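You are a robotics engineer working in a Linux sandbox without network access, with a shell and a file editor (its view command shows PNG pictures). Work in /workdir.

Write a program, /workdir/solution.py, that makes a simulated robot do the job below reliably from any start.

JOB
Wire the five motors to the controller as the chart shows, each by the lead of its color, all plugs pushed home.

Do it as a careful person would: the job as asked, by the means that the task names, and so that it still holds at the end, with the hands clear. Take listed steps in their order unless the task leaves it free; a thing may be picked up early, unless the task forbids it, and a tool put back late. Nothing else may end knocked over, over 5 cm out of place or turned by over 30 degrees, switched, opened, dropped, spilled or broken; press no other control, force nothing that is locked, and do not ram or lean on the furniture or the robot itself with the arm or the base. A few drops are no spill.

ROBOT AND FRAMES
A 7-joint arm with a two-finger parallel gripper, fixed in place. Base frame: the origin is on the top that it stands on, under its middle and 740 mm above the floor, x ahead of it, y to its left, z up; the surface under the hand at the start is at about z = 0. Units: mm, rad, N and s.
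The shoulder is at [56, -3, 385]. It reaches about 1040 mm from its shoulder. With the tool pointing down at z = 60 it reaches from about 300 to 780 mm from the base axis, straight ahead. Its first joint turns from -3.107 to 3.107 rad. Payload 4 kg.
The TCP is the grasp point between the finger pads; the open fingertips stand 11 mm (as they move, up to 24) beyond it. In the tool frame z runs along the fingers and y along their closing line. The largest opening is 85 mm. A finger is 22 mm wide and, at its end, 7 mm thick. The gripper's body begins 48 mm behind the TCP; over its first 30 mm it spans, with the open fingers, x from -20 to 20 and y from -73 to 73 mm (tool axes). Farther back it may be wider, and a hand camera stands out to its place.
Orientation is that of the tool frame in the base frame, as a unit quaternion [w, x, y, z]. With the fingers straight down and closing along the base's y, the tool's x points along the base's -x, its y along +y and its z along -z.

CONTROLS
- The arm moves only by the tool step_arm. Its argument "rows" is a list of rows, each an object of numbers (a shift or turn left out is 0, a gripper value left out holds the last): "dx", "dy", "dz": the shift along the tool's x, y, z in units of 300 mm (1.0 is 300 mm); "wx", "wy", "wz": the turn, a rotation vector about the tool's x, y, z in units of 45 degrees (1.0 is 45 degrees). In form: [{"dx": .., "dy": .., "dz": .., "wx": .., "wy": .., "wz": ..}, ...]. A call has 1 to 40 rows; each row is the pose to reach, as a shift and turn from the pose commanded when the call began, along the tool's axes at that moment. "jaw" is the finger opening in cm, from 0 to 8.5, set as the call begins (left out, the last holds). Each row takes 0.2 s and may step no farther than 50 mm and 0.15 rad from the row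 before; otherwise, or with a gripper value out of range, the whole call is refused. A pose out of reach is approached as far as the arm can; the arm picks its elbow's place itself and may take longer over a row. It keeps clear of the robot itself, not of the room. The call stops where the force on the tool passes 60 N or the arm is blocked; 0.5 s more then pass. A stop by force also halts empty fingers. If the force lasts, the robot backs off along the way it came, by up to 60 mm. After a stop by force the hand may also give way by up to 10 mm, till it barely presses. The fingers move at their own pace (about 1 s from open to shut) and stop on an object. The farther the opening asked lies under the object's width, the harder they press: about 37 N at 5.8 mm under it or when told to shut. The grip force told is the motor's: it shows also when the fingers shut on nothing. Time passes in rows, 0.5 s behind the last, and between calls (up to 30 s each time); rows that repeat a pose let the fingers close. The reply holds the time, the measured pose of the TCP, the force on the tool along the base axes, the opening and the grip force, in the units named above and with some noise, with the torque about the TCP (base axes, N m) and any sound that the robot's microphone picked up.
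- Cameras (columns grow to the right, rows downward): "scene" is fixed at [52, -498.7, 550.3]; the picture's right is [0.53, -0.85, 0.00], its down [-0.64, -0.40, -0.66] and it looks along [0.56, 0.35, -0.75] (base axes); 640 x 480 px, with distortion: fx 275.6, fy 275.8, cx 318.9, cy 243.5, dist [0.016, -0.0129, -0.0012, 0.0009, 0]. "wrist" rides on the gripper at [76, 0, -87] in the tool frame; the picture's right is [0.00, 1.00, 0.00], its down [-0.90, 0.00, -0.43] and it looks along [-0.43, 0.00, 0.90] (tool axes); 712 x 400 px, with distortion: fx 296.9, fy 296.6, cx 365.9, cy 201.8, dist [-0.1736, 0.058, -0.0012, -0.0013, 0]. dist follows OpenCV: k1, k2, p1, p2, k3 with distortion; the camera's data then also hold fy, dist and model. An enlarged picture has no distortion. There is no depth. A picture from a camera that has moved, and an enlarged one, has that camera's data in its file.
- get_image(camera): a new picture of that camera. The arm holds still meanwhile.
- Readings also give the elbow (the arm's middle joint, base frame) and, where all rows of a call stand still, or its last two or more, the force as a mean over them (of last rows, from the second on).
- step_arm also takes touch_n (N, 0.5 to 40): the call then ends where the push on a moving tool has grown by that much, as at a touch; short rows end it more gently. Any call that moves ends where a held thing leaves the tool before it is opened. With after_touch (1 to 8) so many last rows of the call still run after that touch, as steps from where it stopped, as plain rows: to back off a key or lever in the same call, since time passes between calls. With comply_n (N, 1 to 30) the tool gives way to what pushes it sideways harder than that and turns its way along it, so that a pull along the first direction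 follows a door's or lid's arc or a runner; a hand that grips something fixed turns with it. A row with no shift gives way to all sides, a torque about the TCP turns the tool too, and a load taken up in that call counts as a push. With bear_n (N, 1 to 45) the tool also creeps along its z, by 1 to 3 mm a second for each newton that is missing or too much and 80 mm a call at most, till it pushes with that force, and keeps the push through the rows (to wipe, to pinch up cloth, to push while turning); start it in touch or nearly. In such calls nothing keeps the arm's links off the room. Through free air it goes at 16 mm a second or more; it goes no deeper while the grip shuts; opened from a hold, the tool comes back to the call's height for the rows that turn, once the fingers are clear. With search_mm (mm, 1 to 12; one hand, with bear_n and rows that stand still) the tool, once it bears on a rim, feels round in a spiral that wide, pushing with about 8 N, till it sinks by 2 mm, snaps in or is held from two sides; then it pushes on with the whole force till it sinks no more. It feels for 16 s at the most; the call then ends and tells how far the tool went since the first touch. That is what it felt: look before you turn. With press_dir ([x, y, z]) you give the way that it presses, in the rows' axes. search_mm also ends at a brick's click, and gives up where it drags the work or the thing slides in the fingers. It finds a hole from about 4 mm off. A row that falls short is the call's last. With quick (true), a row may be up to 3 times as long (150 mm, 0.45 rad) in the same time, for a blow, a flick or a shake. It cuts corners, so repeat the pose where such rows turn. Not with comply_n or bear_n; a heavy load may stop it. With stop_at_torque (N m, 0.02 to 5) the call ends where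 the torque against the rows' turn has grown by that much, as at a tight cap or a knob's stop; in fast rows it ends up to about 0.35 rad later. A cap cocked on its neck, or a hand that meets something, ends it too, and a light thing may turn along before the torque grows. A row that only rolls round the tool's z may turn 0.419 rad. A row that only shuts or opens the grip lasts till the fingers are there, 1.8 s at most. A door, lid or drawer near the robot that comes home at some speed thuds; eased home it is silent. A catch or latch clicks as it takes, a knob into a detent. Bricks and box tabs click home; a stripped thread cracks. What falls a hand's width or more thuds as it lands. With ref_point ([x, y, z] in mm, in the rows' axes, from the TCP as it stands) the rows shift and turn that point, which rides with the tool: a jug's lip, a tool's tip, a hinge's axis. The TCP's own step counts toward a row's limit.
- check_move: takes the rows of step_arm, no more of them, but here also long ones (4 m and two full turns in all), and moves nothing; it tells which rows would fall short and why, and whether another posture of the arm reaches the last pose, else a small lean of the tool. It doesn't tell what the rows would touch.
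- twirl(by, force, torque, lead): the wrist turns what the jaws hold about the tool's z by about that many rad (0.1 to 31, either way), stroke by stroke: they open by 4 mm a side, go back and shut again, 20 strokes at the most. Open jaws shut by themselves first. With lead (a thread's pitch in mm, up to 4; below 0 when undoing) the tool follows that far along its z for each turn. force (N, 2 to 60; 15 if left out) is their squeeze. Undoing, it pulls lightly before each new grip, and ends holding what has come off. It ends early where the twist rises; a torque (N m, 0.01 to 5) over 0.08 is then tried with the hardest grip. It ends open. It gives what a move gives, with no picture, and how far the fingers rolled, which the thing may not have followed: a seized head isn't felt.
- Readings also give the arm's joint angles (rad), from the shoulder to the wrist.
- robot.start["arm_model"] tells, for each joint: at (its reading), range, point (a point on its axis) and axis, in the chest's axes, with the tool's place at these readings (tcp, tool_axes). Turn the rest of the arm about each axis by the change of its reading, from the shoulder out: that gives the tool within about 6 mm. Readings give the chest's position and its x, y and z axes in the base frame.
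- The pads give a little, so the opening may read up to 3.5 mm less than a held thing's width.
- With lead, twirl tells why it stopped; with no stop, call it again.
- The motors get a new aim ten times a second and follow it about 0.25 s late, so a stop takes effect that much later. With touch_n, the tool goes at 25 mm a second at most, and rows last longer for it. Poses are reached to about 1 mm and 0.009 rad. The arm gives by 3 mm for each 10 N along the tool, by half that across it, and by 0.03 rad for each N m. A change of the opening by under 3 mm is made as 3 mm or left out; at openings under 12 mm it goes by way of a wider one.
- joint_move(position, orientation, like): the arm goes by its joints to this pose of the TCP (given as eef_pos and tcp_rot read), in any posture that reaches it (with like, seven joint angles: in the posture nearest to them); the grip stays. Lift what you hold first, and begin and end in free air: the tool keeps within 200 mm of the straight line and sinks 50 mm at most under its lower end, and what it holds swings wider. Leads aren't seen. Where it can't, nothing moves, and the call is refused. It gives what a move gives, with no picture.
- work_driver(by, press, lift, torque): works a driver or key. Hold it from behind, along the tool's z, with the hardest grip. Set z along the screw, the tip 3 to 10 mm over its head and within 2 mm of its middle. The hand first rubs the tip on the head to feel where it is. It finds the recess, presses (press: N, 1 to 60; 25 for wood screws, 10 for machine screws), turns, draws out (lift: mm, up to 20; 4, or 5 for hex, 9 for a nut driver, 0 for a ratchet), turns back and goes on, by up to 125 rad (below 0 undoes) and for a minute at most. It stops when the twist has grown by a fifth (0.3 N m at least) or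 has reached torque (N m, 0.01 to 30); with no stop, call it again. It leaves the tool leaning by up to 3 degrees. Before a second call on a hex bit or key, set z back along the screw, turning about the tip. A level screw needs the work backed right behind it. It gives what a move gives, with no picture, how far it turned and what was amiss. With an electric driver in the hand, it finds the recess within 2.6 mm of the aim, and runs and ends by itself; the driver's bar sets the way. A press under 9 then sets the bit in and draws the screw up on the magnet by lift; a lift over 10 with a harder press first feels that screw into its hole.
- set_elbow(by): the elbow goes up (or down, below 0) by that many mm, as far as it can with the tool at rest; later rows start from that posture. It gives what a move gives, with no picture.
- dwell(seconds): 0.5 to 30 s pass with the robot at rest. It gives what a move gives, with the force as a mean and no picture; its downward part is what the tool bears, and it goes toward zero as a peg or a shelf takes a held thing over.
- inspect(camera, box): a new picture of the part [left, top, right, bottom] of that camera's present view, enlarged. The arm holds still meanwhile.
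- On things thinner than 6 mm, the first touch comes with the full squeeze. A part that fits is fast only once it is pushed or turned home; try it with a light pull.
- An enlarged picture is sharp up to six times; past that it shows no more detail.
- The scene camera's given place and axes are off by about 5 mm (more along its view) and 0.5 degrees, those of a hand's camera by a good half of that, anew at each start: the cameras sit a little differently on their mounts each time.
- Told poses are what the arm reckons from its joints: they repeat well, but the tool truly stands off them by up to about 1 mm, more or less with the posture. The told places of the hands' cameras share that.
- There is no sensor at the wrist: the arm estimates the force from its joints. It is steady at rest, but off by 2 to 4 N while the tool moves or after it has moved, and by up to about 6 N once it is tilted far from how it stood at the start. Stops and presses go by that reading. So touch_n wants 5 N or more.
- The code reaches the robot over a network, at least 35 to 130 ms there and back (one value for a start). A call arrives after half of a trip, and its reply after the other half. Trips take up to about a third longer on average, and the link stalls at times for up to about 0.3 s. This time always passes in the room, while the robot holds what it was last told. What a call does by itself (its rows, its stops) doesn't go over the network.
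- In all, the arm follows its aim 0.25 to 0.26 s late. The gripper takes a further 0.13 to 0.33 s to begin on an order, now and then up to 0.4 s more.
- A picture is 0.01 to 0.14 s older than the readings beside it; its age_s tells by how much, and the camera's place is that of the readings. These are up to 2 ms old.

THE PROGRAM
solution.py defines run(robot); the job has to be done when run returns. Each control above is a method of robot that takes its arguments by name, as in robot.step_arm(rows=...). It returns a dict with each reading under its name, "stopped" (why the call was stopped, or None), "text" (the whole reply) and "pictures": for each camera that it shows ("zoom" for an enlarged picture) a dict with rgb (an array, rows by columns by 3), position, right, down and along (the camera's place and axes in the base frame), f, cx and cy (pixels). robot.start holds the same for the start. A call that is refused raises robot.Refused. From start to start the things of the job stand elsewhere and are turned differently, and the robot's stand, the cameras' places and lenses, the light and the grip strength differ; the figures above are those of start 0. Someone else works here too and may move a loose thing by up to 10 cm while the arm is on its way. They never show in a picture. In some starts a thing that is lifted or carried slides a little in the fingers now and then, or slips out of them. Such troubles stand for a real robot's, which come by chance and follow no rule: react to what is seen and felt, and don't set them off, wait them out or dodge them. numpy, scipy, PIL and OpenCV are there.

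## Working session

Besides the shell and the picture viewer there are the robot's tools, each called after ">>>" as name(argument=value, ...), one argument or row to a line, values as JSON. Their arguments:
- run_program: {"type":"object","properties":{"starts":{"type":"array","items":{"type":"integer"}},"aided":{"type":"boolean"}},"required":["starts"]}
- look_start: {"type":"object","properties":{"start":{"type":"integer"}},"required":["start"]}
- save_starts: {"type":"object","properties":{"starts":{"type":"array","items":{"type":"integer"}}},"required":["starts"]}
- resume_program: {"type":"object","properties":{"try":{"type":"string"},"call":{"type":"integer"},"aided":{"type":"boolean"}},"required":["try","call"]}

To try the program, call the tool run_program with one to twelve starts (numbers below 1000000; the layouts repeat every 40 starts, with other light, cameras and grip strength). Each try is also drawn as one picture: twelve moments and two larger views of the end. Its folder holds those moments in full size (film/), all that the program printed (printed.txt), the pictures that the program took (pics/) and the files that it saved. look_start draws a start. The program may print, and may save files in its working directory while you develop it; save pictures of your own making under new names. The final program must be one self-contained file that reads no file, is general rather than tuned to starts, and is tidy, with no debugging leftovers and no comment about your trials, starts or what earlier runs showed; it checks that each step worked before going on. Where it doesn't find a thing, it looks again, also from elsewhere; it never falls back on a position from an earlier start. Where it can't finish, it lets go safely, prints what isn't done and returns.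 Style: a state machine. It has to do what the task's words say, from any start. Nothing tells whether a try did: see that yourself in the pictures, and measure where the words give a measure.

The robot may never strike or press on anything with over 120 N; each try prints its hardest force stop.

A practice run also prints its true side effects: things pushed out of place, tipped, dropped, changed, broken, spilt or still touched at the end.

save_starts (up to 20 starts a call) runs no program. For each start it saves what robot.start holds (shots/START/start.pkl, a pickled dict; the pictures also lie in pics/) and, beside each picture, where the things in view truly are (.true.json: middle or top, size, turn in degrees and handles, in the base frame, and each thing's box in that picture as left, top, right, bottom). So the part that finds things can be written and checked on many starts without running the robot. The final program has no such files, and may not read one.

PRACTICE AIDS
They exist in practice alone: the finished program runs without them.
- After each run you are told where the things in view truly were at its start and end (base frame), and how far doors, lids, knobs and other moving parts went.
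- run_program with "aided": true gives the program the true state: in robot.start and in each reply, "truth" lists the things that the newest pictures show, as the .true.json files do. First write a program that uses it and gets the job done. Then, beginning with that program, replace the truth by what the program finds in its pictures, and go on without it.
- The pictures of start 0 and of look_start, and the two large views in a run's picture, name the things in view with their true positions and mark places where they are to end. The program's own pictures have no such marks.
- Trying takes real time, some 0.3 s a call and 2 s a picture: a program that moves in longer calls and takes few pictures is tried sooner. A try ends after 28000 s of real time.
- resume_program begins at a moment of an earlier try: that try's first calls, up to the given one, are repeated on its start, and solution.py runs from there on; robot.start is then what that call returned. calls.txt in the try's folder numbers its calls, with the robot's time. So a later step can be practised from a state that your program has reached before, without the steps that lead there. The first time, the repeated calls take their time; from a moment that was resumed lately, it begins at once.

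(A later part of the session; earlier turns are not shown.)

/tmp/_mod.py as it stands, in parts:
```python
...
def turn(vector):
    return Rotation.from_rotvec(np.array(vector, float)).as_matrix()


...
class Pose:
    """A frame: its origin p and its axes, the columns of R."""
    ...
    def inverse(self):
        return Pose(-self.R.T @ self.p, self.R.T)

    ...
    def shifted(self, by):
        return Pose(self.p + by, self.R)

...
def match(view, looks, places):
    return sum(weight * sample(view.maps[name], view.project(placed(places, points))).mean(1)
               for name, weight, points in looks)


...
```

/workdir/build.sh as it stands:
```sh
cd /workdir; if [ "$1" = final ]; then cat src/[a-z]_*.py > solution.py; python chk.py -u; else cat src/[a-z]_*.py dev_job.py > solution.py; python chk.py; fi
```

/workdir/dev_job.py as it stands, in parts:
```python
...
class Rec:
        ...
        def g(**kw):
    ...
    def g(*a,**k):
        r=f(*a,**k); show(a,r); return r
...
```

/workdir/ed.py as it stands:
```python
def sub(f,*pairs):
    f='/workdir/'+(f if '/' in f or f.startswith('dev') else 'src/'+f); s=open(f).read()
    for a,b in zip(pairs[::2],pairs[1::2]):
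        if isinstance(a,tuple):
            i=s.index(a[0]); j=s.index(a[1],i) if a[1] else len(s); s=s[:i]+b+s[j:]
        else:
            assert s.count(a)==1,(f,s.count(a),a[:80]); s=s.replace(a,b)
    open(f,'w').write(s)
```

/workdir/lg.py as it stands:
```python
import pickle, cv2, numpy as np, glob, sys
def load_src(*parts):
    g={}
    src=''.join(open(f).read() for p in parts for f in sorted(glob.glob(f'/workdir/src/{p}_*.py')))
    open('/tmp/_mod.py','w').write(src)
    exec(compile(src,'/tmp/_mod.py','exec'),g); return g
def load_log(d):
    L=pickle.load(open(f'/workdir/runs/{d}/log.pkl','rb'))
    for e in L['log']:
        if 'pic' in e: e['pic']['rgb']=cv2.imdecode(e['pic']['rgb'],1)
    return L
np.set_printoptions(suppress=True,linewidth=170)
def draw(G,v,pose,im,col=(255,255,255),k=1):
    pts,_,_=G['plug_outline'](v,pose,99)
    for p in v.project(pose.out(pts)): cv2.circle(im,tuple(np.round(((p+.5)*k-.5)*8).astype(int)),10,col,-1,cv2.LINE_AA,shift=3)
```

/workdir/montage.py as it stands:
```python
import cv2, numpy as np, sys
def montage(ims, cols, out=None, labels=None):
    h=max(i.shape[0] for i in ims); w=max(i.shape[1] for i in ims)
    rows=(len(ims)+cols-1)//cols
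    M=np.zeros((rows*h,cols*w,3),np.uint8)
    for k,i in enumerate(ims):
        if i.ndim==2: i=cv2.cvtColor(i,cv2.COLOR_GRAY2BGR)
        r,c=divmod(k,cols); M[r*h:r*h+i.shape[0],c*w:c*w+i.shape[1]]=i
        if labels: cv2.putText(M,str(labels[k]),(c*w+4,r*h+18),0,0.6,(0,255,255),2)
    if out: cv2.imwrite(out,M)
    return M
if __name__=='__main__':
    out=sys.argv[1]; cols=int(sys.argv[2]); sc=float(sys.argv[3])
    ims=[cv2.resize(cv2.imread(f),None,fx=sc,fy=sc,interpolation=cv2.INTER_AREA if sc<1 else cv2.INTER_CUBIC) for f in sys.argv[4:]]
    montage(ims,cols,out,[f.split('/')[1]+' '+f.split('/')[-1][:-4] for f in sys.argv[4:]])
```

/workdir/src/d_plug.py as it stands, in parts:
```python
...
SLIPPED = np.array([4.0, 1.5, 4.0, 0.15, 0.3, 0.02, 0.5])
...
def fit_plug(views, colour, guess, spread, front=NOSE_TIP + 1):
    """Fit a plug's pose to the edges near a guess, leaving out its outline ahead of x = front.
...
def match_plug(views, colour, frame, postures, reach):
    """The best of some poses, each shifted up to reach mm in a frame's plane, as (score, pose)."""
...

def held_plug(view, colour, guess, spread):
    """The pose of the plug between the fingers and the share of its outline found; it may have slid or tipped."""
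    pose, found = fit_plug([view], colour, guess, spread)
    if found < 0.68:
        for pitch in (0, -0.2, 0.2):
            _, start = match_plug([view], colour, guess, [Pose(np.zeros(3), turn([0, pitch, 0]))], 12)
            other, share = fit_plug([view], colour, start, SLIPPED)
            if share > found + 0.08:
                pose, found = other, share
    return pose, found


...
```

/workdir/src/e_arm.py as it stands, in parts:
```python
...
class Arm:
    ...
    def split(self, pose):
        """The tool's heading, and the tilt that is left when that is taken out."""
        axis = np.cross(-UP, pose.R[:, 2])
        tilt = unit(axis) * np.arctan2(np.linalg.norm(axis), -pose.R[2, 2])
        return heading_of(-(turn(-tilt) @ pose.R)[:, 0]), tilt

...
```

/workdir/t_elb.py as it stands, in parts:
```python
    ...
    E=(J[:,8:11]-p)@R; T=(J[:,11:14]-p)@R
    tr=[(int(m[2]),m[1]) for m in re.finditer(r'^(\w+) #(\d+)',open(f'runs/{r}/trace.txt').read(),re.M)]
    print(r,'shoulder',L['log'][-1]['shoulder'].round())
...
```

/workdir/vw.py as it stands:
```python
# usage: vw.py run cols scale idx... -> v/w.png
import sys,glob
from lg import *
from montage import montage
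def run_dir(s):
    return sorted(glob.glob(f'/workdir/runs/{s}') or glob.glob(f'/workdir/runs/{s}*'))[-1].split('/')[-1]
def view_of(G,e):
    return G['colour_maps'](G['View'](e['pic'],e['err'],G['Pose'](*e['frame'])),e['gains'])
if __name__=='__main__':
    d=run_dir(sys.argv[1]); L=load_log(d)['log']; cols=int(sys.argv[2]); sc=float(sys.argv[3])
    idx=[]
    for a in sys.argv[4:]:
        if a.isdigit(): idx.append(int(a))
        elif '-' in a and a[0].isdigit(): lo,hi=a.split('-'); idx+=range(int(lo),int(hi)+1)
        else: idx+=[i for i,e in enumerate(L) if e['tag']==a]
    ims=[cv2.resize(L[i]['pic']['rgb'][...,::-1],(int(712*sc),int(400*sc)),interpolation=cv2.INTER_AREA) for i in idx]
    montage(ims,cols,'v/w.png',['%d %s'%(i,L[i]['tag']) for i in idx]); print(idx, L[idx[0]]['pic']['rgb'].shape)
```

```bash
cd /workdir && cat > t_h3.py <<'EOF'
from vw import *
G=load_src('a','b','c','d'); Pose=G['Pose']; ims=[]
def show(tool,p): g=tool.inverse()@p; return '%s %.1f'%(g.p.round(1),np.degrees(G['turn_vector'](np.diag([-1,1,-1.])@g.R))[1])
for r,i in [('031_start55',42),('031_start57',99),('040_start1027',42),('040_start127',54),('044_start167',97),('044_start207',48),('045_start47',95),('045_start63',51),('045_start63',70),('045_start63',137),('041_start120',67),('030_start69',66)]:
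    e=pickle.load(open(f'runs/{r}/log.pkl','rb'))['log'][i]; e['pic']['rgb']=cv2.imdecode(e['pic']['rgb'],1)
    v=view_of(G,e); tool=Pose(*e['tool']); guess=tool@Pose(*e['grip']); c=e['colour']
    out=['prior '+show(tool,guess)]
    for sp in ('HELD','HELD_ASKEW'):
        p,f=G['fit_plug']([v],c,guess,G[sp]); out.append('%s %.2f'%(show(tool,p),f))
    for pitch in (0,-0.2,0.2):
        _,s=G['match_plug']([v],c,guess,[Pose(np.zeros(3),G['turn']([0,pitch,0]))],12); q,f=G['fit_plug']([v],c,s,G['SLIPPED']); out.append('%s %.2f'%(show(tool,q),f))
    print(r,*out,sep=' | ')
    if len(ims)<6:
        im=cv2.resize(e['pic']['rgb'][...,::-1],None,fx=2,fy=2,interpolation=cv2.INTER_CUBIC); draw(G,v,G['fit_plug']([v],c,guess,G['HELD'])[0],im,(255,0,255),2); draw(G,v,guess,im,(0,0,0),2); ims.append(im[130:700,540:880])
cv2.imwrite('v/w.png',np.hstack(ims[:4]))
EOF
python t_h3.py
```

```text
031_start55 | prior [-4.   0.  20.6] 8.6 | [-5.1  0.3 21.1] 15.4 0.69 | [-5.7  0.3 21.1] 8.1 0.94 | [-6.1  0.3 21.5] 7.9 0.94 | [-6.   0.3 21.5] 7.9 0.94 | [-6.1  0.3 21.5] 7.8 0.94
031_start57 | prior [-4.3  0.  19.6] 8.7 | [-5.1  0.4 19.9] 14.9 0.69 | [-6.2  0.4 20.6] 6.8 0.95 | [-6.7  0.3 21.2] 6.4 0.94 | [-6.7  0.5 21.2] 6.4 0.93 | [-6.8  0.5 21.3] 6.4 0.94
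040_start1027 | prior [-3.7  0.  19.5] 8.7 | [-4.  -0.8 20.1] 7.4 0.94 | [-3.  -0.8 19.6] 16.4 0.69 | [-4.6 -0.8 21. ] 6.8 0.94 | [-4.6 -0.8 21. ] 6.8 0.94 | [-4.6 -0.8 21. ] 6.8 0.94
040_start127 | prior [-4.3  0.  20.6] 8.2 | [-5.3  0.6 21.1] 15.2 0.69 | [-4.7  0.7 20.3] 16.0 0.69 | [-5.4  0.6 20.4] 7.9 0.94 | [-5.4  0.6 20.4] 7.9 0.94 | [-5.5  0.7 20.4] 7.9 0.94
044_start167 | prior [-4.2 -0.  19. ] 8.7 | [-4.9 -0.7 19.8] 9.5 0.94 | [-3.8 -0.7 19. ] 17.6 0.69 | [-5.7 -0.7 20.9] 8.8 0.94 | [-5.7 -0.7 20.8] 8.8 0.94 | [-5.7 -0.7 20.9] 8.8 0.94
044_start207 | prior [-4.1 -0.  20.7] 8.6 | [-4.8  0.1 21.1] 15.3 0.69 | [-4.3  0.2 20.3] 16.0 0.69 | [-5.3  0.2 20.8] 7.6 0.93 | [-5.3  0.2 20.8] 7.7 0.93 | [-5.3  0.2 20.9] 7.6 0.93
045_start47 | prior [-3.4 -0.  22.7] 8.7 | [-4.1 -1.  22.9] 6.6 0.94 | [-3.6 -1.  23. ] 15.4 0.69 | [ 2.3 -2.2 13.9] -31.2 0.54 | [ 0.9 -1.5 17.2] 7.1 0.65 | [ 0.4 -1.1 15.9] -27.0 0.62
045_start63 | prior [-3.4  0.  21. ] 8.7 | [-4.5 -0.1 21.5] 15.7 0.69 | [-3.9 -0.1 20.5] 16.5 0.69 | [-4.9 -0.1 21.1] 8.5 0.94 | [-4.9 -0.1 21.1] 8.5 0.94 | [-4.9 -0.1 21.2] 8.5 0.94
045_start63 | prior [-4.2 -0.  20.7] 8.8 | [-5.   0.3 21.2] 15.3 0.69 | [-5.7  0.3 21.1] 7.4 0.94 | [-5.9  0.3 21.5] 7.2 0.94 | [-5.9  0.3 21.4] 7.2 0.94 | [-5.9  0.3 21.5] 7.2 0.94
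045_start63 | prior [-4.   0.  20.3] 8.2 | [-5.   0.6 20.9] 15.2 0.65 | [-4.4  0.7 19.9] 16.0 0.69 | [-6.1  0.6 21.5] 6.4 0.94 | [-6.1  0.7 21.5] 6.4 1.00 | [-6.1  0.6 21.5] 6.4 0.94
041_start120 | prior [-3.4 -0.  22.7] 17.1 | [-4.1  0.  22.9] 20.3 0.69 | [-4.6  0.1 22.9] 15.4 1.00 | [-4.8  0.1 23.3] 15.1 0.96 | [-4.7  0.  23.1] 15.2 1.00 | [-4.9  0.1 23.3] 15.1 0.96
030_start69 | prior [-3.3  0.  22.7] 17.0 | [-4.   0.1 22.9] 21.8 0.72 | [-5.   0.1 23.8] 16.9 0.96 | [-5.7  0.2 24.8] 16.3 0.96 | [-5.5  0.1 24.6] 16.4 0.96 | [-5.7  0.2 24.8] 16.3 0.96
```

View /workdir/v/w.png

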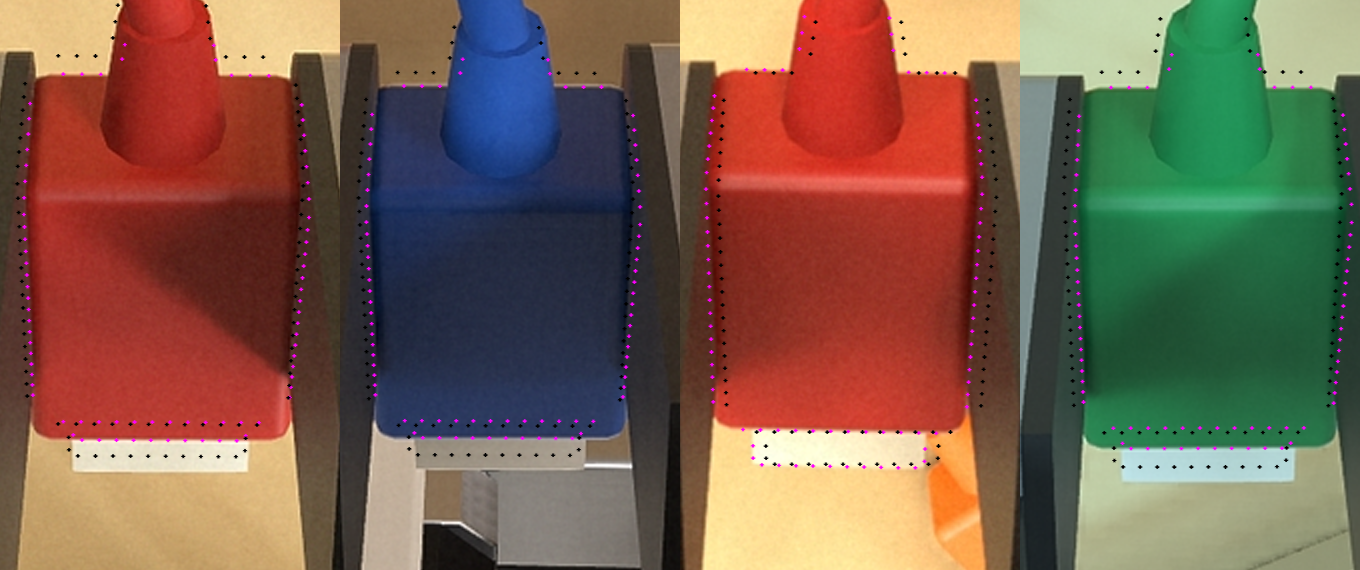

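```bash
cd /workdir && python - <<'EOF'
from ed import sub
sub('d_plug.py',
('''    if found < 0.68:
''','''            other, share = fit_plug([view], colour, start, SLIPPED)'''),
'''    if found < 0.8:
        starts = [match_plug([view], colour, guess, [Pose(np.zeros(3), turn([0, pitch, 0]))], 12)[1]
                  for pitch in (0, -0.2, 0.2)]
        for start in [guess.shifted(1.5 * guess.R[:, 0])] + starts:
''')
EOF
sed -n '/^def held_plug/,/^def /p' src/d_plug.py
cat > t_h4.py <<'EOF'
from vw import *
import re
G=load_src('a','b','c','d'); Pose=G['Pose']
def show(tool,p): g=tool.inverse()@p; return '%s %.1f'%(g.p.round(1),np.degrees(G['turn_vector'](np.diag([-1,1,-1.])@g.R))[1])
for f in sorted(glob.glob('runs/0[34][0-9]_*/trace.txt')):
    L=open(f).read().split('\n'); log=None
    for i,l in enumerate(L):
        m=re.match(r'    held (\[.*?\])\[(.*?)\] ([\d.]+) ([\d.]+) prior',l)
        if m and float(m[3])<0.8 and L[i-1].startswith('lift'):
            log=log or pickle.load(open(f.replace('trace.txt','log.pkl'),'rb'))['log']
            e=log[int(L[i-1].split()[-1][1:])]; e['pic']['rgb']=cv2.imdecode(e['pic']['rgb'],1)
            v=view_of(G,e); tool=Pose(*e['tool']); guess=tool@Pose(*e['grip']); o=[]
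            for sp in ('HELD','HELD_ASKEW'):
                p,s=G['held_plug'](v,e['colour'],guess,G[sp]); o.append('%s %.2f'%(show(tool,p),s))
            print(f[5:-10],'jaw',m[4],'prior',show(tool,guess),'was',m[2].split()[1],m[3],'now',*o)
EOF
python t_h4.py
```

```text
def held_plug(view, colour, guess, spread):
    """The pose of the plug between the fingers and the share of its outline found; it may have slid or tipped."""
    pose, found = fit_plug([view], colour, guess, spread)
    if found < 0.8:
        starts = [match_plug([view], colour, guess, [Pose(np.zeros(3), turn([0, pitch, 0]))], 12)[1]
                  for pitch in (0, -0.2, 0.2)]
        for start in [guess.shifted(1.5 * guess.R[:, 0])] + starts:
            other, share = fit_plug([view], colour, start, SLIPPED)
            if share > found + 0.08:
                pose, found = other, share
    return pose, found


def boot_held_plug(view, colour, guess, tool):
030_start40 jaw 17.9 prior [-3.2  0.  22.6] 17.3 was 16.6 0.79 now [-3.6  0.1 22.6] 16.6 0.79 [-3.5  0.1 22.4] 16.5 0.81
030_start49 jaw 18.0 prior [-6.2  0.  22. ] 17.6 was 11.5 0.78 now [-8.4  0.9 24.2] 7.8 0.86 [-8.4  0.9 24.2] 7.8 0.86
030_start69 jaw 18.1 prior [-3.3  0.  22.7] 17.0 was 21.8 0.72 now [-5.7  0.2 24.8] 16.3 0.96 [-5.   0.1 23.8] 16.9 0.96
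031_start55 jaw 18.1 prior [-4.   0.  20.6] 8.6 was 15.4 0.69 now [-6.1  0.3 21.5] 7.9 0.94 [-5.7  0.3 21.1] 8.1 0.94
031_start57 jaw 18.0 prior [-4.3  0.  19.6] 8.7 was 14.9 0.69 now [-6.8  0.5 21.3] 6.4 0.94 [-6.2  0.4 20.6] 6.8 0.95
031_start59 jaw 18.1 prior [-3.5  0.  17.4] -0.1 was 1.7 0.77 now [-3.7 -0.  17.9] 1.7 0.77 [-3.7 -0.  18. ] 2.1 0.77
040_start1027 jaw 17.9 prior [-3.7  0.  19.5] 8.7 was 16.4 0.69 now [-4.  -0.8 20.1] 7.4 0.94 [-4.6 -0.8 21. ] 6.7 0.94
040_start120 jaw 18.1 prior [-3.1  0.  22.6] 17.5 was 16.5 0.79 now [-2.3 -1.1 20. ] 26.5 0.91 [-2.3 -1.1 20. ] 26.5 0.91
040_start127 jaw 18.0 prior [-4.3  0.  20.6] 8.2 was 15.2 0.69 now [-5.5  0.6 20.4] 7.9 1.00 [-5.5  0.6 20.4] 7.9 1.00
040_start127 jaw 19.2 prior [-6.4 -0.  21.1] 0.1 was -2.0 0.75 now [-4.8  0.6 22.9] -2.0 0.90 [-4.8  0.6 22.9] -2.0 0.90
041_start120 jaw 18.1 prior [-3.4 -0.  22.7] 17.1 was 20.3 0.69 now [-4.8  0.1 23.3] 15.1 0.96 [-4.6  0.1 22.9] 15.4 1.00
041_start47 jaw 19.5 prior [-7.  -0.  19.8] -0.2 was -3.7 0.70 now [-6.6 -0.7 23.3] -2.8 0.89 [-6.6 -0.7 23.3] -2.8 0.89
041_start47 jaw 19.2 prior [-3.6  0.  19.2] 8.5 was 3.4 0.71 now [-0.7 -0.4 20.8] 1.5 0.82 [-0.7 -0.4 20.8] 1.5 0.82
044_start167 jaw 18.0 prior [-4.2 -0.  19. ] 8.7 was 17.6 0.69 now [-4.9 -0.7 19.8] 9.5 0.94 [-5.8 -0.7 20.9] 8.8 0.94
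044_start207 jaw 18.1 prior [-4.1 -0.  20.7] 8.6 was 15.3 0.69 now [-5.3  0.1 20.9] 7.6 0.93 [-5.3  0.1 20.9] 7.6 0.93
044_start63 jaw 18.4 prior [-3.   0.  22.3] 8.7 was 15.3 0.69 now [-5.  -0.6 22.3] 5.6 0.93 [-5.  -0.6 22.3] 5.6 0.93
044_start63 jaw 18.4 prior [-4.4  0.  20.7] 8.6 was 13.3 0.77 now [-2.4 -0.2 21.3] 13.2 0.77 [-3.1 -0.2 22. ] 13.3 0.77
044_start63 jaw 18.0 prior [-1.6  0.  26.2] 17.6 was 20.0 0.69 now [-3.5 -0.3 27.1] 13.3 0.94 [-3.1 -0.3 26.5] 13.7 0.94
044_start63 jaw 18.4 prior [-2.1  0.  26.1] 16.9 was 16.5 0.69 now [-4.3 -0.9 25.5] 6.7 0.86 [-4.3 -0.9 25.5] 6.7 0.86
044_start72 jaw 18.2 prior [-3.1  0.  18.5] 0.3 was 1.3 0.79 now [-3.7  0.6 22. ] -8.4 0.87 [-3.   0.6 21. ] -6.7 0.84
044_start72 jaw 18.5 prior [-1.  -0.  27.8] 26.1 was 30.8 0.78 now [-1.8 -1.6 31.7] 28.8 0.81 [-1.8 -1.6 31.7] 28.8 0.81
045_start103 jaw 17.9 prior [-3.1  0.  22.9] 17.3 was 20.3 0.78 now [-8.9  0.7 23.7] 16.8 0.84 [-3.3  0.5 16.2] 24.0 0.91
045_start103 jaw 18.7 prior [-3.6 -0.  23.2] -0.2 was -0.7 0.77 now [-5.4  0.3 25.2] -2.4 0.88 [-5.4  0.3 25.2] -2.4 0.88
045_start119 jaw 18.6 prior [-3.7 -0.  18.5] 8.8 was 2.9 0.78 now [-4.7  0.1 22.2] 1.3 0.90 [-4.7  0.1 22.2] 1.3 0.90
045_start47 jaw 18.0 prior [-3.4 -0.  22.7] 8.7 was 15.4 0.69 now [-4.1 -1.  22.9] 6.6 0.94 [-4.4 -1.  23.2] 6.3 0.94
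045_start63 jaw 18.0 prior [-3.4  0.  21. ] 8.7 was 16.5 0.69 now [-4.9 -0.1 21.2] 8.5 0.94 [-4.9 -0.1 21.2] 8.5 0.94
045_start63 jaw 18.0 prior [-4.2 -0.  20.7] 8.8 was 15.3 0.69 now [-5.9  0.3 21.5] 7.2 0.94 [-5.7  0.3 21.1] 7.4 0.94
045_start63 jaw 18.0 prior [-4.   0.  20.3] 8.2 was 16.0 0.69 now [-6.1  0.7 21.5] 6.3 0.94 [-6.1  0.7 21.5] 6.3 0.94
```

```bash
cd /workdir && python - <<'EOF'
from ed import sub
sub('d_plug.py','    if found < 0.8:\n        starts','    if found < 0.75:\n        starts')
EOF
sh build.sh; cp -r src old/src_046
```

```text
ok 2055 lines
```

>>> run_program(
  starts=[81,83,84,94,98,101,104,106,108,109,111,118],
)

```text
start 81: the program ran to its end; ended at 1780 s after 979 calls; force stops 0; side effects: none; picture: runs/046_start81/film.png
truly, at the start (base frame, mm): red motor lead middle [450.0, 37.0, 4.0]; red plug middle [522.0, -23.0, 6.0], turned -148.0 degrees; red plug middle [471.0, -55.0, 6.0], turned -148.0 degrees; green motor lead middle [746.0, 65.0, 3.0]; green plug middle [740.0, -26.0, 6.0], turned 146.0 degrees; green plug middle [690.0, 7.0, 6.0], turned 146.0 degrees; blue motor lead middle [365.0, 43.0, 4.0]; blue plug middle [356.0, -52.0, 7.0], turned 156.0 degrees; blue plug middle [301.0, -25.0, 6.0], turned 156.0 degrees; yellow motor lead middle [793.0, 141.0, 0.0]; yellow plug middle [830.0, 55.0, 6.0], turned -175.0 degrees; yellow plug middle [770.0, 50.0, 6.0], turned -175.0 degrees; orange motor lead middle [622.0, -1.0, 3.0]; orange plug middle [677.0, -82.0, 6.0], turned -170.0 degrees; orange plug middle [618.0, -92.0, 6.0], turned -170.0 degrees; wiring chart middle [709.0, -371.0, 133.0], turned -173.0 degrees
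truly, at the end (base frame, mm): red motor lead middle [771.0, -11.0, 16.0]; red plug middle [840.0, -91.0, 34.0], turned -180.0 degrees; red plug middle [706.0, -102.0, 34.0], turned 180.0 degrees; green motor lead middle [707.0, -18.0, 14.0]; green plug middle [775.0, -91.0, 34.0], turned -179.0 degrees; green plug middle [668.0, -102.0, 34.0], turned 180.0 degrees; blue motor lead middle [577.0, -73.0, 39.0]; blue plug middle [630.0, -102.0, 34.0], turned 0.0 degrees; blue plug middle [485.0, -91.0, 34.0], turned 0.0 degrees; yellow motor lead middle [512.0, -11.0, 25.0]; yellow plug middle [592.0, -102.0, 34.0], turned -179.0 degrees; yellow plug middle [420.0, -91.0, 34.0], turned 180.0 degrees; orange motor lead middle [444.0, -16.0, 18.0]; orange plug middle [554.0, -102.0, 34.0], turned -180.0 degrees; orange plug middle [355.0, -91.0, 34.0], turned 180.0 degrees; wiring chart middle [709.0, -371.0, 133.0], turned -173.0 degrees
o9^ o4 y8^ y3 g1 g6 r0^ rM r5b bC POP P8 P4 o9!lin o9 b7^ bM ? ? ? b7^U bB bB b7^U bB b7^U ? ? ? b7^U bB b7^U b2 | seated 10 snapped 10 gaps 0.7..1.2 cpu 163 elbow 423 J15 short 0

start 83: the program ran to its end; ended at 647 s after 369 calls; force stops 0; side effects: none; picture: runs/046_start83/film.png
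truly, at the start (base frame, mm): red motor lead middle [341.0, -521.0, 4.0]; red plug middle [435.0, -485.0, 6.0], turned -87.0 degrees; red plug middle [426.0, -558.0, 6.0], turned -92.0 degrees; green motor lead middle [192.0, -334.0, 3.0]; green plug middle [210.0, -242.0, 6.0], turned -30.0 degrees; green plug middle [262.0, -272.0, 6.0], turned -30.0 degrees; blue motor lead middle [486.0, -715.0, 3.0]; blue plug middle [465.0, -624.0, 6.0], turned -6.0 degrees; blue plug middle [525.0, -630.0, 6.0], turned -6.0 degrees; yellow motor lead middle [-31.0, -262.0, 3.0]; yellow plug middle [33.0, -194.0, 6.0], turned -62.0 degrees; yellow plug middle [61.0, -247.0, 6.0], turned -62.0 degrees; orange motor lead middle [315.0, -524.0, 3.0]; orange plug middle [297.0, -436.0, 6.0], turned -8.0 degrees; orange plug middle [356.0, -436.0, 6.0], turned -8.0 degrees
truly, at the end (base frame, mm): red motor lead middle [167.0, -292.0, 17.0]; red plug middle [178.0, -190.0, 34.0], turned -45.0 degrees; red plug middle [280.0, -277.0, 34.0], turned -45.0 degrees; green motor lead middle [205.0, -332.0, 16.0]; green plug middle [224.0, -236.0, 34.0], turned -45.0 degrees; green plug middle [307.0, -304.0, 34.0], turned -46.0 degrees; blue motor lead middle [319.0, -444.0, 15.0]; blue plug middle [334.0, -331.0, 34.0], turned -44.0 degrees; blue plug middle [429.0, -441.0, 34.0], turned -45.0 degrees; yellow motor lead middle [359.0, -480.0, 15.0]; yellow plug middle [361.0, -358.0, 34.0], turned -45.0 degrees; yellow plug middle [475.0, -487.0, 34.0], turned -45.0 degrees; orange motor lead middle [396.0, -512.0, 15.0]; orange plug middle [388.0, -384.0, 34.0], turned -45.0 degrees; orange plug middle [521.0, -533.0, 34.0], turned -45.0 degrees; wiring chart middle [473.0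, -77.0, 133.0], turned -37.0 degrees
g6 g1 r0^ r5 o4 o9 y8^ y3 b2b^!car b2b^ b7 | seated 10 snapped 10 gaps 0.3..0.8 cpu 69 elbow 409 J2 short 0

start 84: the program ran to its end; ended at 732 s after 397 calls; force stops 0; side effects: none; picture: runs/046_start84/film.png
truly, at the start (base frame, mm): red motor lead middle [678.0, -138.0, 3.0]; red plug middle [703.0, -47.0, 6.0], turned -34.0 degrees; red plug middle [752.0, -81.0, 6.0], turned -34.0 degrees; green motor lead middle [465.0, -67.0, 3.0]; green plug middle [442.0, 24.0, 6.0], turned -3.0 degrees; green plug middle [501.0, 19.0, 6.0], turned -5.0 degrees; blue motor lead middle [883.0, -168.0, 2.0]; blue plug middle [841.0, -85.0, 6.0], turned 8.0 degrees; blue plug middle [900.0, -76.0, 6.0], turned 8.0 degrees; yellow motor lead middle [369.0, -106.0, 4.0]; yellow plug middle [336.0, -2.0, 6.0], turned 6.0 degrees; yellow plug middle [425.0, -33.0, 10.0], turned -14.0 degrees; orange motor lead middle [560.0, -116.0, 4.0]; orange plug middle [540.0, -28.0, 6.0], turned -8.0 degrees; orange plug middle [619.0, -28.0, 6.0], turned -20.0 degrees
truly, at the end (base frame, mm): red motor lead middle [439.0, -39.0, 14.0]; red plug middle [361.0, 41.0, 34.0], turned 2.0 degrees; red plug middle [494.0, 52.0, 34.0], turned -1.0 degrees; green motor lead middle [478.0, -41.0, 17.0]; green plug middle [425.0, 41.0, 34.0], turned 0.0 degrees; green plug middle [532.0, 52.0, 34.0], turned 0.0 degrees; blue motor lead middle [640.0, -39.0, 15.0]; blue plug middle [570.0, 52.0, 34.0], turned 1.0 degrees; blue plug middle [715.0, 41.0, 34.0], turned 0.0 degrees; yellow motor lead middle [694.0, -37.0, 13.0]; yellow plug middle [608.0, 52.0, 34.0], turned 0.0 degrees; yellow plug middle [780.0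, 41.0, 34.0], turned -1.0 degrees; orange motor lead middle [740.0, -31.0, 13.0]; orange plug middle [646.0, 52.0, 34.0], turned 1.0 degrees; orange plug middle [845.0, 41.0, 34.0], turned 0.0 degrees; wiring chart middle [550.0, 257.0, 133.0], turned -5.0 degrees
r0^ r5 o4^ o9b y8^!lif y8^ yB y3 g6^ g1 b2b^ b7 | seated 10 snapped 10 gaps 0.6..1.1 cpu 77 elbow 411 J2 short 0

start 94: the program ran to its end; ended at 1380 s after 727 calls; force stops 0; side effects: none; picture: runs/046_start94/film.png
truly, at the start (base frame, mm): red motor lead middle [669.0, -264.0, 3.0]; red plug middle [684.0, -171.0, 6.0], turned -28.0 degrees; red plug middle [737.0, -199.0, 6.0], turned -28.0 degrees; green motor lead middle [534.0, -284.0, 3.0]; green plug middle [459.0, -228.0, 6.0], turned 34.0 degrees; green plug middle [509.0, -194.0, 6.0], turned 34.0 degrees; blue motor lead middle [877.0, -247.0, 3.0]; blue plug middle [819.0, -173.0, 6.0], turned 20.0 degrees; blue plug middle [876.0, -153.0, 6.0], turned 20.0 degrees; yellow motor lead middle [198.0, -157.0, 3.0]; yellow plug middle [212.0, -64.0, 6.0], turned -28.0 degrees; yellow plug middle [265.0, -92.0, 6.0], turned -27.0 degrees; orange motor lead middle [666.0, -201.0, 8.0]; orange plug middle [617.0, -112.0, 6.0], turned 2.0 degrees; orange plug middle [677.0, -110.0, 6.0], turned 2.0 degrees
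truly, at the end (base frame, mm): red motor lead middle [431.0, -189.0, 17.0]; red plug middle [360.0, -109.0, 34.0], turned 1.0 degrees; red plug middle [494.0, -98.0, 34.0], turned 0.0 degrees; green motor lead middle [480.0, -190.0, 16.0]; green plug middle [425.0, -109.0, 34.0], turned 0.0 degrees; green plug middle [532.0, -98.0, 34.0], turned -1.0 degrees; blue motor lead middle [639.0, -188.0, 14.0]; blue plug middle [570.0, -98.0, 34.0], turned 1.0 degrees; blue plug middle [715.0, -109.0, 34.0], turned -1.0 degrees; yellow motor lead middle [691.0, -185.0, 16.0]; yellow plug middle [608.0, -98.0, 34.0], turned 1.0 degrees; yellow plug middle [780.0, -109.0, 35.0], turned 0.0 degrees; orange motor lead middle [748.0, -185.0, 19.0]; orange plug middle [646.0, -98.0, 34.0], turned 1.0 degrees; orange plug middle [844.0, -109.0, 34.0], turned -2.0 degrees; wiring chart middle [589.0, 138.0, 133.0], turned -4.0 degrees
g6 g1 r5^ r0 b2b^!lin b2 b7 o4^ o9b yB y3^ yM yM yM yM y3^U yB y3^U yB yC y8b | seated 10 snapped 10 gaps 0.6..0.9 cpu 141 elbow 325 J2 short 0

start 98: the program ran to its end; ended at 790 s after 413 calls; force stops 0; side effects: none; picture: runs/046_start98/film.png
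truly, at the start (base frame, mm): red motor lead middle [409.0, 204.0, 3.0]; red plug middle [467.0, 130.0, 6.0], turned -160.0 degrees; red plug middle [410.0, 110.0, 6.0], turned -160.0 degrees; green motor lead middle [635.0, 188.0, 3.0]; green plug middle [675.0, 103.0, 6.0], turned -174.0 degrees; green plug middle [615.0, 96.0, 6.0], turned -174.0 degrees; blue motor lead middle [208.0, 177.0, 3.0]; blue plug middle [223.0, 85.0, 6.0], turned 171.0 degrees; blue plug middle [164.0, 94.0, 6.0], turned 171.0 degrees; yellow motor lead middle [854.0, 148.0, 3.0]; yellow plug middle [929.0, 92.0, 6.0], turned -146.0 degrees; yellow plug middle [879.0, 58.0, 6.0], turned -146.0 degrees; orange motor lead middle [520.0, 154.0, 3.0]; orange plug middle [546.0, 69.0, 6.0], turned -171.0 degrees; orange plug middle [487.0, 59.0, 6.0], turned -171.0 degrees; wiring chart middle [559.0, -165.0, 133.0], turned 175.0 degrees
truly, at the end (base frame, mm): red motor lead middle [720.0, 139.0, 16.0]; red plug middle [790.0, 59.0, 34.0], turned -180.0 degrees; red plug middle [656.0, 48.0, 34.0], turned 179.0 degrees; green motor lead middle [670.0, 140.0, 15.0]; green plug middle [725.0, 59.0, 34.0], turned -180.0 degrees; green plug middle [618.0, 48.0, 34.0], turned 179.0 degrees; blue motor lead middle [511.0, 138.0, 14.0]; blue plug middle [580.0, 48.0, 34.0], turned -179.0 degrees; blue plug middle [435.0, 59.0, 34.0], turned 180.0 degrees; yellow motor lead middle [458.0, 137.0, 18.0]; yellow plug middle [542.0, 48.0, 34.0], turned -180.0 degrees; yellow plug middle [370.0, 59.0, 34.0], turned 179.0 degrees; orange motor lead middle [416.0, 133.0, 15.0]; orange plug middle [504.0, 48.0, 34.0], turned -179.0 degrees; orange plug middle [305.0, 59.0, 34.0], turned 179.0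 degrees; wiring chart middle [559.0, -165.0, 133.0], turned 175.0 degrees
g6 g1 r0^ rM r5b o4^ o9 b2^ b7 yC y8^ y3b | seated 10 snapped 10 gaps 0.5..1.1 cpu 79 elbow 430 J5 short 0

start 101: the program ran to its end; ended at 798 s after 437 calls; force stops 0; side effects: none; picture: runs/046_start101/film.png
truly, at the start (base frame, mm): red motor lead middle [625.0, -268.0, 2.0]; red plug middle [656.0, -179.0, 6.0], turned -38.0 degrees; red plug middle [703.0, -216.0, 6.0], turned -38.0 degrees; green motor lead middle [333.0, -186.0, 3.0]; green plug middle [327.0, -92.0, 6.0], turned -15.0 degrees; green plug middle [385.0, -107.0, 6.0], turned -15.0 degrees; blue motor lead middle [834.0, -187.0, 3.0]; blue plug middle [861.0, -97.0, 6.0], turned -35.0 degrees; blue plug middle [910.0, -131.0, 6.0], turned -35.0 degrees; yellow motor lead middle [171.0, -156.0, 3.0]; yellow plug middle [179.0, -62.0, 6.0], turned -24.0 degrees; yellow plug middle [234.0, -86.0, 6.0], turned -24.0 degrees; orange motor lead middle [486.0, -232.0, 3.0]; orange plug middle [487.0, -138.0, 6.0], turned -19.0 degrees; orange plug middle [544.0, -158.0, 6.0], turned -19.0 degrees
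truly, at the end (base frame, mm): red motor lead middle [379.0, -139.0, 17.0]; red plug middle [310.0, -59.0, 34.0], turned 0.0 degrees; red plug middle [444.0, -48.0, 34.0], turned 0.0 degrees; green motor lead middle [430.0, -140.0, 15.0]; green plug middle [375.0, -59.0, 34.0], turned 0.0 degrees; green plug middle [482.0, -48.0, 34.0], turned 0.0 degrees; blue motor lead middle [592.0, -141.0, 30.0]; blue plug middle [665.0, -59.0, 34.0], turned 179.0 degrees; blue plug middle [520.0, -48.0, 34.0], turned -180.0 degrees; yellow motor lead middle [642.0, -136.0, 14.0]; yellow plug middle [558.0, -48.0, 34.0], turned 0.0 degrees; yellow plug middle [730.0, -59.0, 34.0], turned -1.0 degrees; orange motor lead middle [692.0, -132.0, 14.0]; orange plug middle [596.0, -48.0, 34.0], turned 0.0 degrees; orange plug middle [795.0, -59.0, 34.0], turned 0.0 degrees
g1 g6 r0^ r5 o9b^!lin o4 o9b y8^ y3 bB b7 b2b!lif b2 | seated 10 snapped 10 gaps 0.5..0.8 cpu 83 elbow 408 J3 short 0

start 104: the program ran to its end; ended at 709 s after 376 calls; force stops 0; side effects: none; picture: runs/046_start104/film.png
truly, at the start (base frame, mm): red motor lead middle [652.0, -210.0, 3.0]; red plug middle [578.0, -152.0, 6.0], turned 34.0 degrees; red plug middle [628.0, -119.0, 6.0], turned 34.0 degrees; green motor lead middle [400.0, -221.0, 5.0]; green plug middle [344.0, -157.0, 6.0], turned 23.0 degrees; green plug middle [381.0, -126.0, 6.0], turned 28.0 degrees; blue motor lead middle [861.0, -153.0, 3.0]; blue plug middle [806.0, -76.0, 6.0], turned 17.0 degrees; blue plug middle [864.0, -59.0, 6.0], turned 17.0 degrees; yellow motor lead middle [209.0, -202.0, 3.0]; yellow plug middle [147.0, -132.0, 6.0], turned 23.0 degrees; yellow plug middle [202.0,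 -108.0, 6.0], turned 23.0 degrees; orange motor lead middle [437.0, -209.0, 3.0]; orange plug middle [453.0, -104.0, 6.0], turned -26.0 degrees; orange plug middle [513.0, -159.0, 6.0], turned -32.0 degrees
truly, at the end (base frame, mm): red motor lead middle [328.0, -140.0, 17.0]; red plug middle [260.0, -59.0, 34.0], turned 0.0 degrees; red plug middle [394.0, -48.0, 34.0], turned -1.0 degrees; green motor lead middle [381.0, -140.0, 15.0]; green plug middle [325.0, -59.0, 34.0], turned 0.0 degrees; green plug middle [432.0, -48.0, 34.0], turned 0.0 degrees; blue motor lead middle [539.0, -138.0, 15.0]; blue plug middle [470.0, -48.0, 34.0], turned 0.0 degrees; blue plug middle [615.0, -59.0, 34.0], turned 0.0 degrees; yellow motor lead middle [593.0, -136.0, 15.0]; yellow plug middle [508.0, -48.0, 34.0], turned 1.0 degrees; yellow plug middle [680.0, -59.0, 34.0], turned -1.0 degrees; orange motor lead middle [640.0, -132.0, 14.0]; orange plug middle [546.0, -48.0, 34.0], turned 0.0 degrees; orange plug middle [745.0, -59.0, 34.0], turned -1.0 degrees; wiring chart middle [534.0, 216.0, 133.0], turned -18.0 degrees
g1 g6 r0^ rB r5 o9^ o4 y8^ y3 b2b^ b7 | seated 10 snapped 10 gaps 0.1..0.7 cpu 75 elbow 432 J4 short 0

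start 106: the program ran to its end; ended at 716 s after 379 calls; force stops 0; side effects: none; picture: runs/046_start106/film.png
truly, at the start (base frame, mm): red motor lead middle [322.0, -518.0, 3.0]; red plug middle [393.0, -457.0, 6.0], turned -68.0 degrees; red plug middle [416.0, -512.0, 6.0], turned -68.0 degrees; green motor lead middle [77.0, -353.0, 3.0]; green plug middle [156.0, -302.0, 6.0], turned -76.0 degrees; green plug middle [171.0, -360.0, 6.0], turned -76.0 degrees; blue motor lead middle [490.0, -609.0, 3.0]; blue plug middle [572.0, -563.0, 6.0], turned -80.0 degrees; blue plug middle [583.0, -622.0, 6.0], turned -80.0 degrees; yellow motor lead middle [-32.0, -261.0, 3.0]; yellow plug middle [52.0, -219.0, 6.0], turned -82.0 degrees; yellow plug middle [61.0, -278.0, 6.0], turned -82.0 degrees; orange motor lead middle [253.0, -389.0, 3.0]; orange plug middle [333.0, -341.0, 6.0], turned -77.0 degrees; orange plug middle [346.0, -399.0, 6.0], turned -77.0 degrees
truly, at the end (base frame, mm): red motor lead middle [171.0, -297.0, 17.0]; red plug middle [178.0, -190.0, 34.0], turned -45.0 degrees; red plug middle [280.0, -277.0, 34.0], turned -46.0 degrees; green motor lead middle [205.0, -332.0, 15.0]; green plug middle [224.0, -236.0, 34.0], turned -45.0 degrees; green plug middle [307.0, -304.0, 34.0], turned -45.0 degrees; blue motor lead middle [319.0, -443.0, 14.0]; blue plug middle [334.0, -331.0, 34.0], turned -45.0 degrees; blue plug middle [429.0, -441.0, 34.0], turned -45.0 degrees; yellow motor lead middle [358.0, -479.0, 15.0]; yellow plug middle [361.0, -357.0, 34.0], turned -45.0 degrees; yellow plug middle [475.0, -487.0, 34.0], turned -45.0 degrees; orange motor lead middle [397.0, -513.0, 14.0]; orange plug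 middle [388.0, -385.0, 34.0], turned -44.0 degrees; orange plug middle [521.0, -533.0, 34.0], turned -45.0 degrees; wiring chart middle [463.0, -93.0, 133.0], turned -43.0 degrees
g6 g1 r0^ r5 o9^ o4 y8^ y3 bM b2^ b7 | seated 10 snapped 10 gaps 0.2..0.7 cpu 74 elbow 401 J2 short 0

start 108: the program ran to its end; ended at 902 s after 453 calls; force stops 0; side effects: none; picture: runs/046_start108/film.png
truly, at the start (base frame, mm): red motor lead middle [778.0, -196.0, 3.0]; red plug middle [734.0, -112.0, 6.0], turned 10.0 degrees; red plug middle [792.0, -103.0, 6.0], turned 6.0 degrees; green motor lead middle [421.0, -125.0, 3.0]; green plug middle [444.0, -34.0, 6.0], turned -33.0 degrees; green plug middle [494.0, -66.0, 6.0], turned -33.0 degrees; blue motor lead middle [873.0, -142.0, 3.0]; blue plug middle [876.0, -48.0, 6.0], turned -20.0 degrees; blue plug middle [932.0, -69.0, 6.0], turned -20.0 degrees; yellow motor lead middle [310.0, -160.0, 3.0]; yellow plug middle [305.0, -66.0, 6.0], turned -15.0 degrees; yellow plug middle [363.0, -82.0, 6.0], turned -15.0 degrees; orange motor lead middle [567.0, -107.0, 3.0]; orange plug middle [542.0, -16.0, 6.0], turned -3.0 degrees; orange plug middle [602.0, -19.0, 6.0], turned -3.0 degrees; wiring chart middle [537.0, 302.0, 133.0], turned -4.0 degrees
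truly, at the end (base frame, mm): red motor lead middle [429.0, -90.0, 17.0]; red plug middle [360.0, -9.0, 34.0], turned 1.0 degrees; red plug middle [494.0, 2.0, 34.0], turned -1.0 degrees; green motor lead middle [480.0, -90.0, 15.0]; green plug middle [425.0, -9.0, 34.0], turned 0.0 degrees; green plug middle [532.0, 2.0, 34.0], turned -1.0 degrees; blue motor lead middle [642.0, -89.0, 19.0]; blue plug middle [715.0, -9.0, 34.0], turned -180.0 degrees; blue plug middle [570.0, 2.0, 34.0], turned -179.0 degrees; yellow motor lead middle [689.0, -86.0, 14.0]; yellow plug middle [608.0, 2.0, 34.0], turned 0.0 degrees; yellow plug middle [780.0, -9.0, 34.0], turned -1.0 degrees; orange motor lead middle [743.0, -82.0, 14.0]; orange plug middle [646.0, 2.0, 34.0], turned 0.0 degrees; orange plug middle [845.0, -9.0, 34.0], turned -1.0 degrees
g6 g1 r5^ r0 o9b^ o4 y3^ y8b bC bB bB b2^ b7 | seated 10 snapped 10 gaps 0.3..0.9 cpu 86 elbow 291 J2 short 2

start 109: the program ran to its end; ended at 740 s after 398 calls; force stops 0; side effects: none; picture: runs/046_start109/film.png
truly, at the start (base frame, mm): red motor lead middle [641.0, -298.0, -1.0]; red plug middle [629.0, -205.0, 6.0], turned -12.0 degrees; red plug middle [688.0, -217.0, 6.0], turned -12.0 degrees; green motor lead middle [509.0, -153.0, 3.0]; green plug middle [442.0, -86.0, 6.0], turned 26.0 degrees; green plug middle [496.0, -60.0, 6.0], turned 26.0 degrees; blue motor lead middle [946.0, -156.0, 3.0]; blue plug middle [903.0, -73.0, 6.0], turned 9.0 degrees; blue plug middle [962.0, -64.0, 6.0], turned 9.0 degrees; yellow motor lead middle [263.0, -147.0, 3.0]; yellow plug middle [229.0, -60.0, 6.0], turned 3.0 degrees; yellow plug middle [289.0, -57.0, 6.0], turned 3.0 degrees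; orange motor lead middle [567.0, -223.0, 3.0]; orange plug middle [527.0, -140.0, 6.0], turned 16.0 degrees; orange plug middle [584.0, -124.0, 6.0], turned 16.0 degrees
truly, at the end (base frame, mm): red motor lead middle [430.0, -140.0, 17.0]; red plug middle [360.0, -59.0, 34.0], turned 0.0 degrees; red plug middle [494.0, -48.0, 34.0], turned -1.0 degrees; green motor lead middle [480.0, -140.0, 15.0]; green plug middle [425.0, -59.0, 34.0], turned 0.0 degrees; green plug middle [532.0, -48.0, 34.0], turned 0.0 degrees; blue motor lead middle [639.0, -139.0, 15.0]; blue plug middle [570.0, -48.0, 34.0], turned 0.0 degrees; blue plug middle [715.0, -59.0, 34.0], turned 0.0 degrees; yellow motor lead middle [689.0, -136.0, 15.0]; yellow plug middle [608.0, -48.0, 34.0], turned 0.0 degrees; yellow plug middle [780.0, -59.0, 34.0], turned 0.0 degrees; orange motor lead middle [738.0, -135.0, 16.0]; orange plug middle [646.0, -48.0, 34.0], turned 1.0 degrees; orange plug middle [845.0, -59.0, 34.0], turned -1.0 degrees
o4^ o9b g1 g6 r0^ r5 y3^ y8b bH b2^ b7 | seated 10 snapped 10 gaps 0.4..0.7 cpu 75 elbow 344 J3 short 0

start 111: the program ran to its end; ended at 869 s after 450 calls; force stops 0; side effects: none; picture: runs/046_start111/film.png
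truly, at the start (base frame, mm): red motor lead middle [741.0, -294.0, 3.0]; red plug middle [690.0, -215.0, 6.0], turned 14.0 degrees; red plug middle [748.0, -200.0, 6.0], turned 14.0 degrees; green motor lead middle [477.0, -283.0, 3.0]; green plug middle [412.0, -216.0, 6.0], turned 26.0 degrees; green plug middle [466.0, -190.0, 6.0], turned 26.0 degrees; blue motor lead middle [838.0, -238.0, 3.0]; blue plug middle [849.0, -144.0, 6.0], turned -25.0 degrees; blue plug middle [904.0, -170.0, 6.0], turned -25.0 degrees; yellow motor lead middle [261.0, -137.0, 3.0]; yellow plug middle [210.0, -58.0, 6.0], turned 14.0 degrees; yellow plug middle [268.0, -43.0, 6.0], turned 14.0 degrees; orange motor lead middle [564.0, -206.0, 3.0]; orange plug middle [585.0, -115.0, 6.0], turned -32.0 degrees; orange plug middle [636.0, -146.0, 6.0], turned -32.0 degrees; wiring chart middle [623.0, 175.0, 133.0], turned 5.0 degrees
truly, at the end (base frame, mm): red motor lead middle [428.0, -190.0, 17.0]; red plug middle [360.0, -109.0, 34.0], turned 0.0 degrees; red plug middle [494.0, -98.0, 34.0], turned 0.0 degrees; green motor lead middle [479.0, -190.0, 15.0]; green plug middle [425.0, -109.0, 34.0], turned 0.0 degrees; green plug middle [532.0, -98.0, 34.0], turned 0.0 degrees; blue motor lead middle [640.0, -189.0, 18.0]; blue plug middle [715.0, -109.0, 34.0], turned 180.0 degrees; blue plug middle [570.0, -98.0, 34.0], turned -180.0 degrees; yellow motor lead middle [689.0, -185.0, 14.0]; yellow plug middle [608.0, -98.0, 34.0], turned 0.0 degrees; yellow plug middle [780.0, -109.0, 34.0], turned -1.0 degrees; orange motor lead middle [740.0, -181.0, 13.0]; orange plug middle [646.0, -98.0, 34.0], turned 1.0 degrees; orange plug middle [845.0, -109.0, 34.0], turned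 -1.0 degrees; wiring chart middle [623.0, 175.0, 133.0], turned 5.0 degrees
g6 g1 r0^ r5 o4^ o9b!lif o9b y3^ y8b bH b7^ b2 | seated 10 snapped 10 gaps 0.2..0.6 cpu 95 elbow 341 J6 short 0

start 118: the program ran to its end; ended at 775 s after 391 calls; force stops 0; side effects: none; picture: runs/046_start118/film.png
truly, at the start (base frame, mm): red motor lead middle [323.0, 212.0, 3.0]; red plug middle [389.0, 145.0, 6.0], turned -152.0 degrees; red plug middle [336.0, 118.0, 6.0], turned -153.0 degrees; green motor lead middle [727.0, 166.0, 3.0]; green plug middle [689.0, 71.0, 6.0], turned 145.0 degrees; green plug middle [647.0, 125.0, 6.0], turned 138.0 degrees; blue motor lead middle [307.0, 301.0, -1.0]; blue plug middle [319.0, 207.0, 7.0], turned 167.0 degrees; blue plug middle [245.0, 223.0, 6.0], turned 159.0 degrees; yellow motor lead middle [933.0, 95.0, 3.0]; yellow plug middle [946.0, 2.0, 6.0], turned 169.0 degrees; yellow plug middle [887.0, 13.0, 6.0], turned 169.0 degrees; orange motor lead middle [601.0, 172.0, 3.0]; orange plug middle [582.0, 79.0, 6.0], turned 151.0 degrees; orange plug middle [530.0, 110.0, 6.0], turned 150.0 degrees; wiring chart middle [499.0, -247.0, 133.0], turned 176.0 degrees
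truly, at the end (base frame, mm): red motor lead middle [724.0, 140.0, 16.0]; red plug middle [790.0, 59.0, 34.0], turned -180.0 degrees; red plug middle [656.0, 48.0, 34.0], turned 179.0 degrees; green motor lead middle [670.0, 140.0, 15.0]; green plug middle [725.0, 59.0, 34.0], turned -180.0 degrees; green plug middle [618.0, 48.0, 34.0], turned -180.0 degrees; blue motor lead middle [509.0, 139.0, 15.0]; blue plug middle [580.0, 48.0, 34.0], turned -180.0 degrees; blue plug middle [435.0, 59.0, 34.0], turned 179.0 degrees; yellow motor lead middle [459.0, 136.0, 19.0]; yellow plug middle [370.0, 59.0, 34.0], turned 0.0 degrees; yellow plug middle [542.0, 48.0, 34.0], turned 0.0 degrees; orange motor lead middle [407.0, 133.0, 14.0]; orange plug middle [504.0, 48.0, 34.0], turned -180.0 degrees; orange plug middle [305.0, 59.0, 34.0], turned 179.0 degrees; wiring chart middle [499.0, -247.0, 133.0], turned 176.0 degrees
g6 g1 r0^ r5b o9^ o4 b7^ b2 yH y3^ y8 | seated 10 snapped 10 gaps 0.4..0.7 cpu 74 elbow 371 J6 short 0
```

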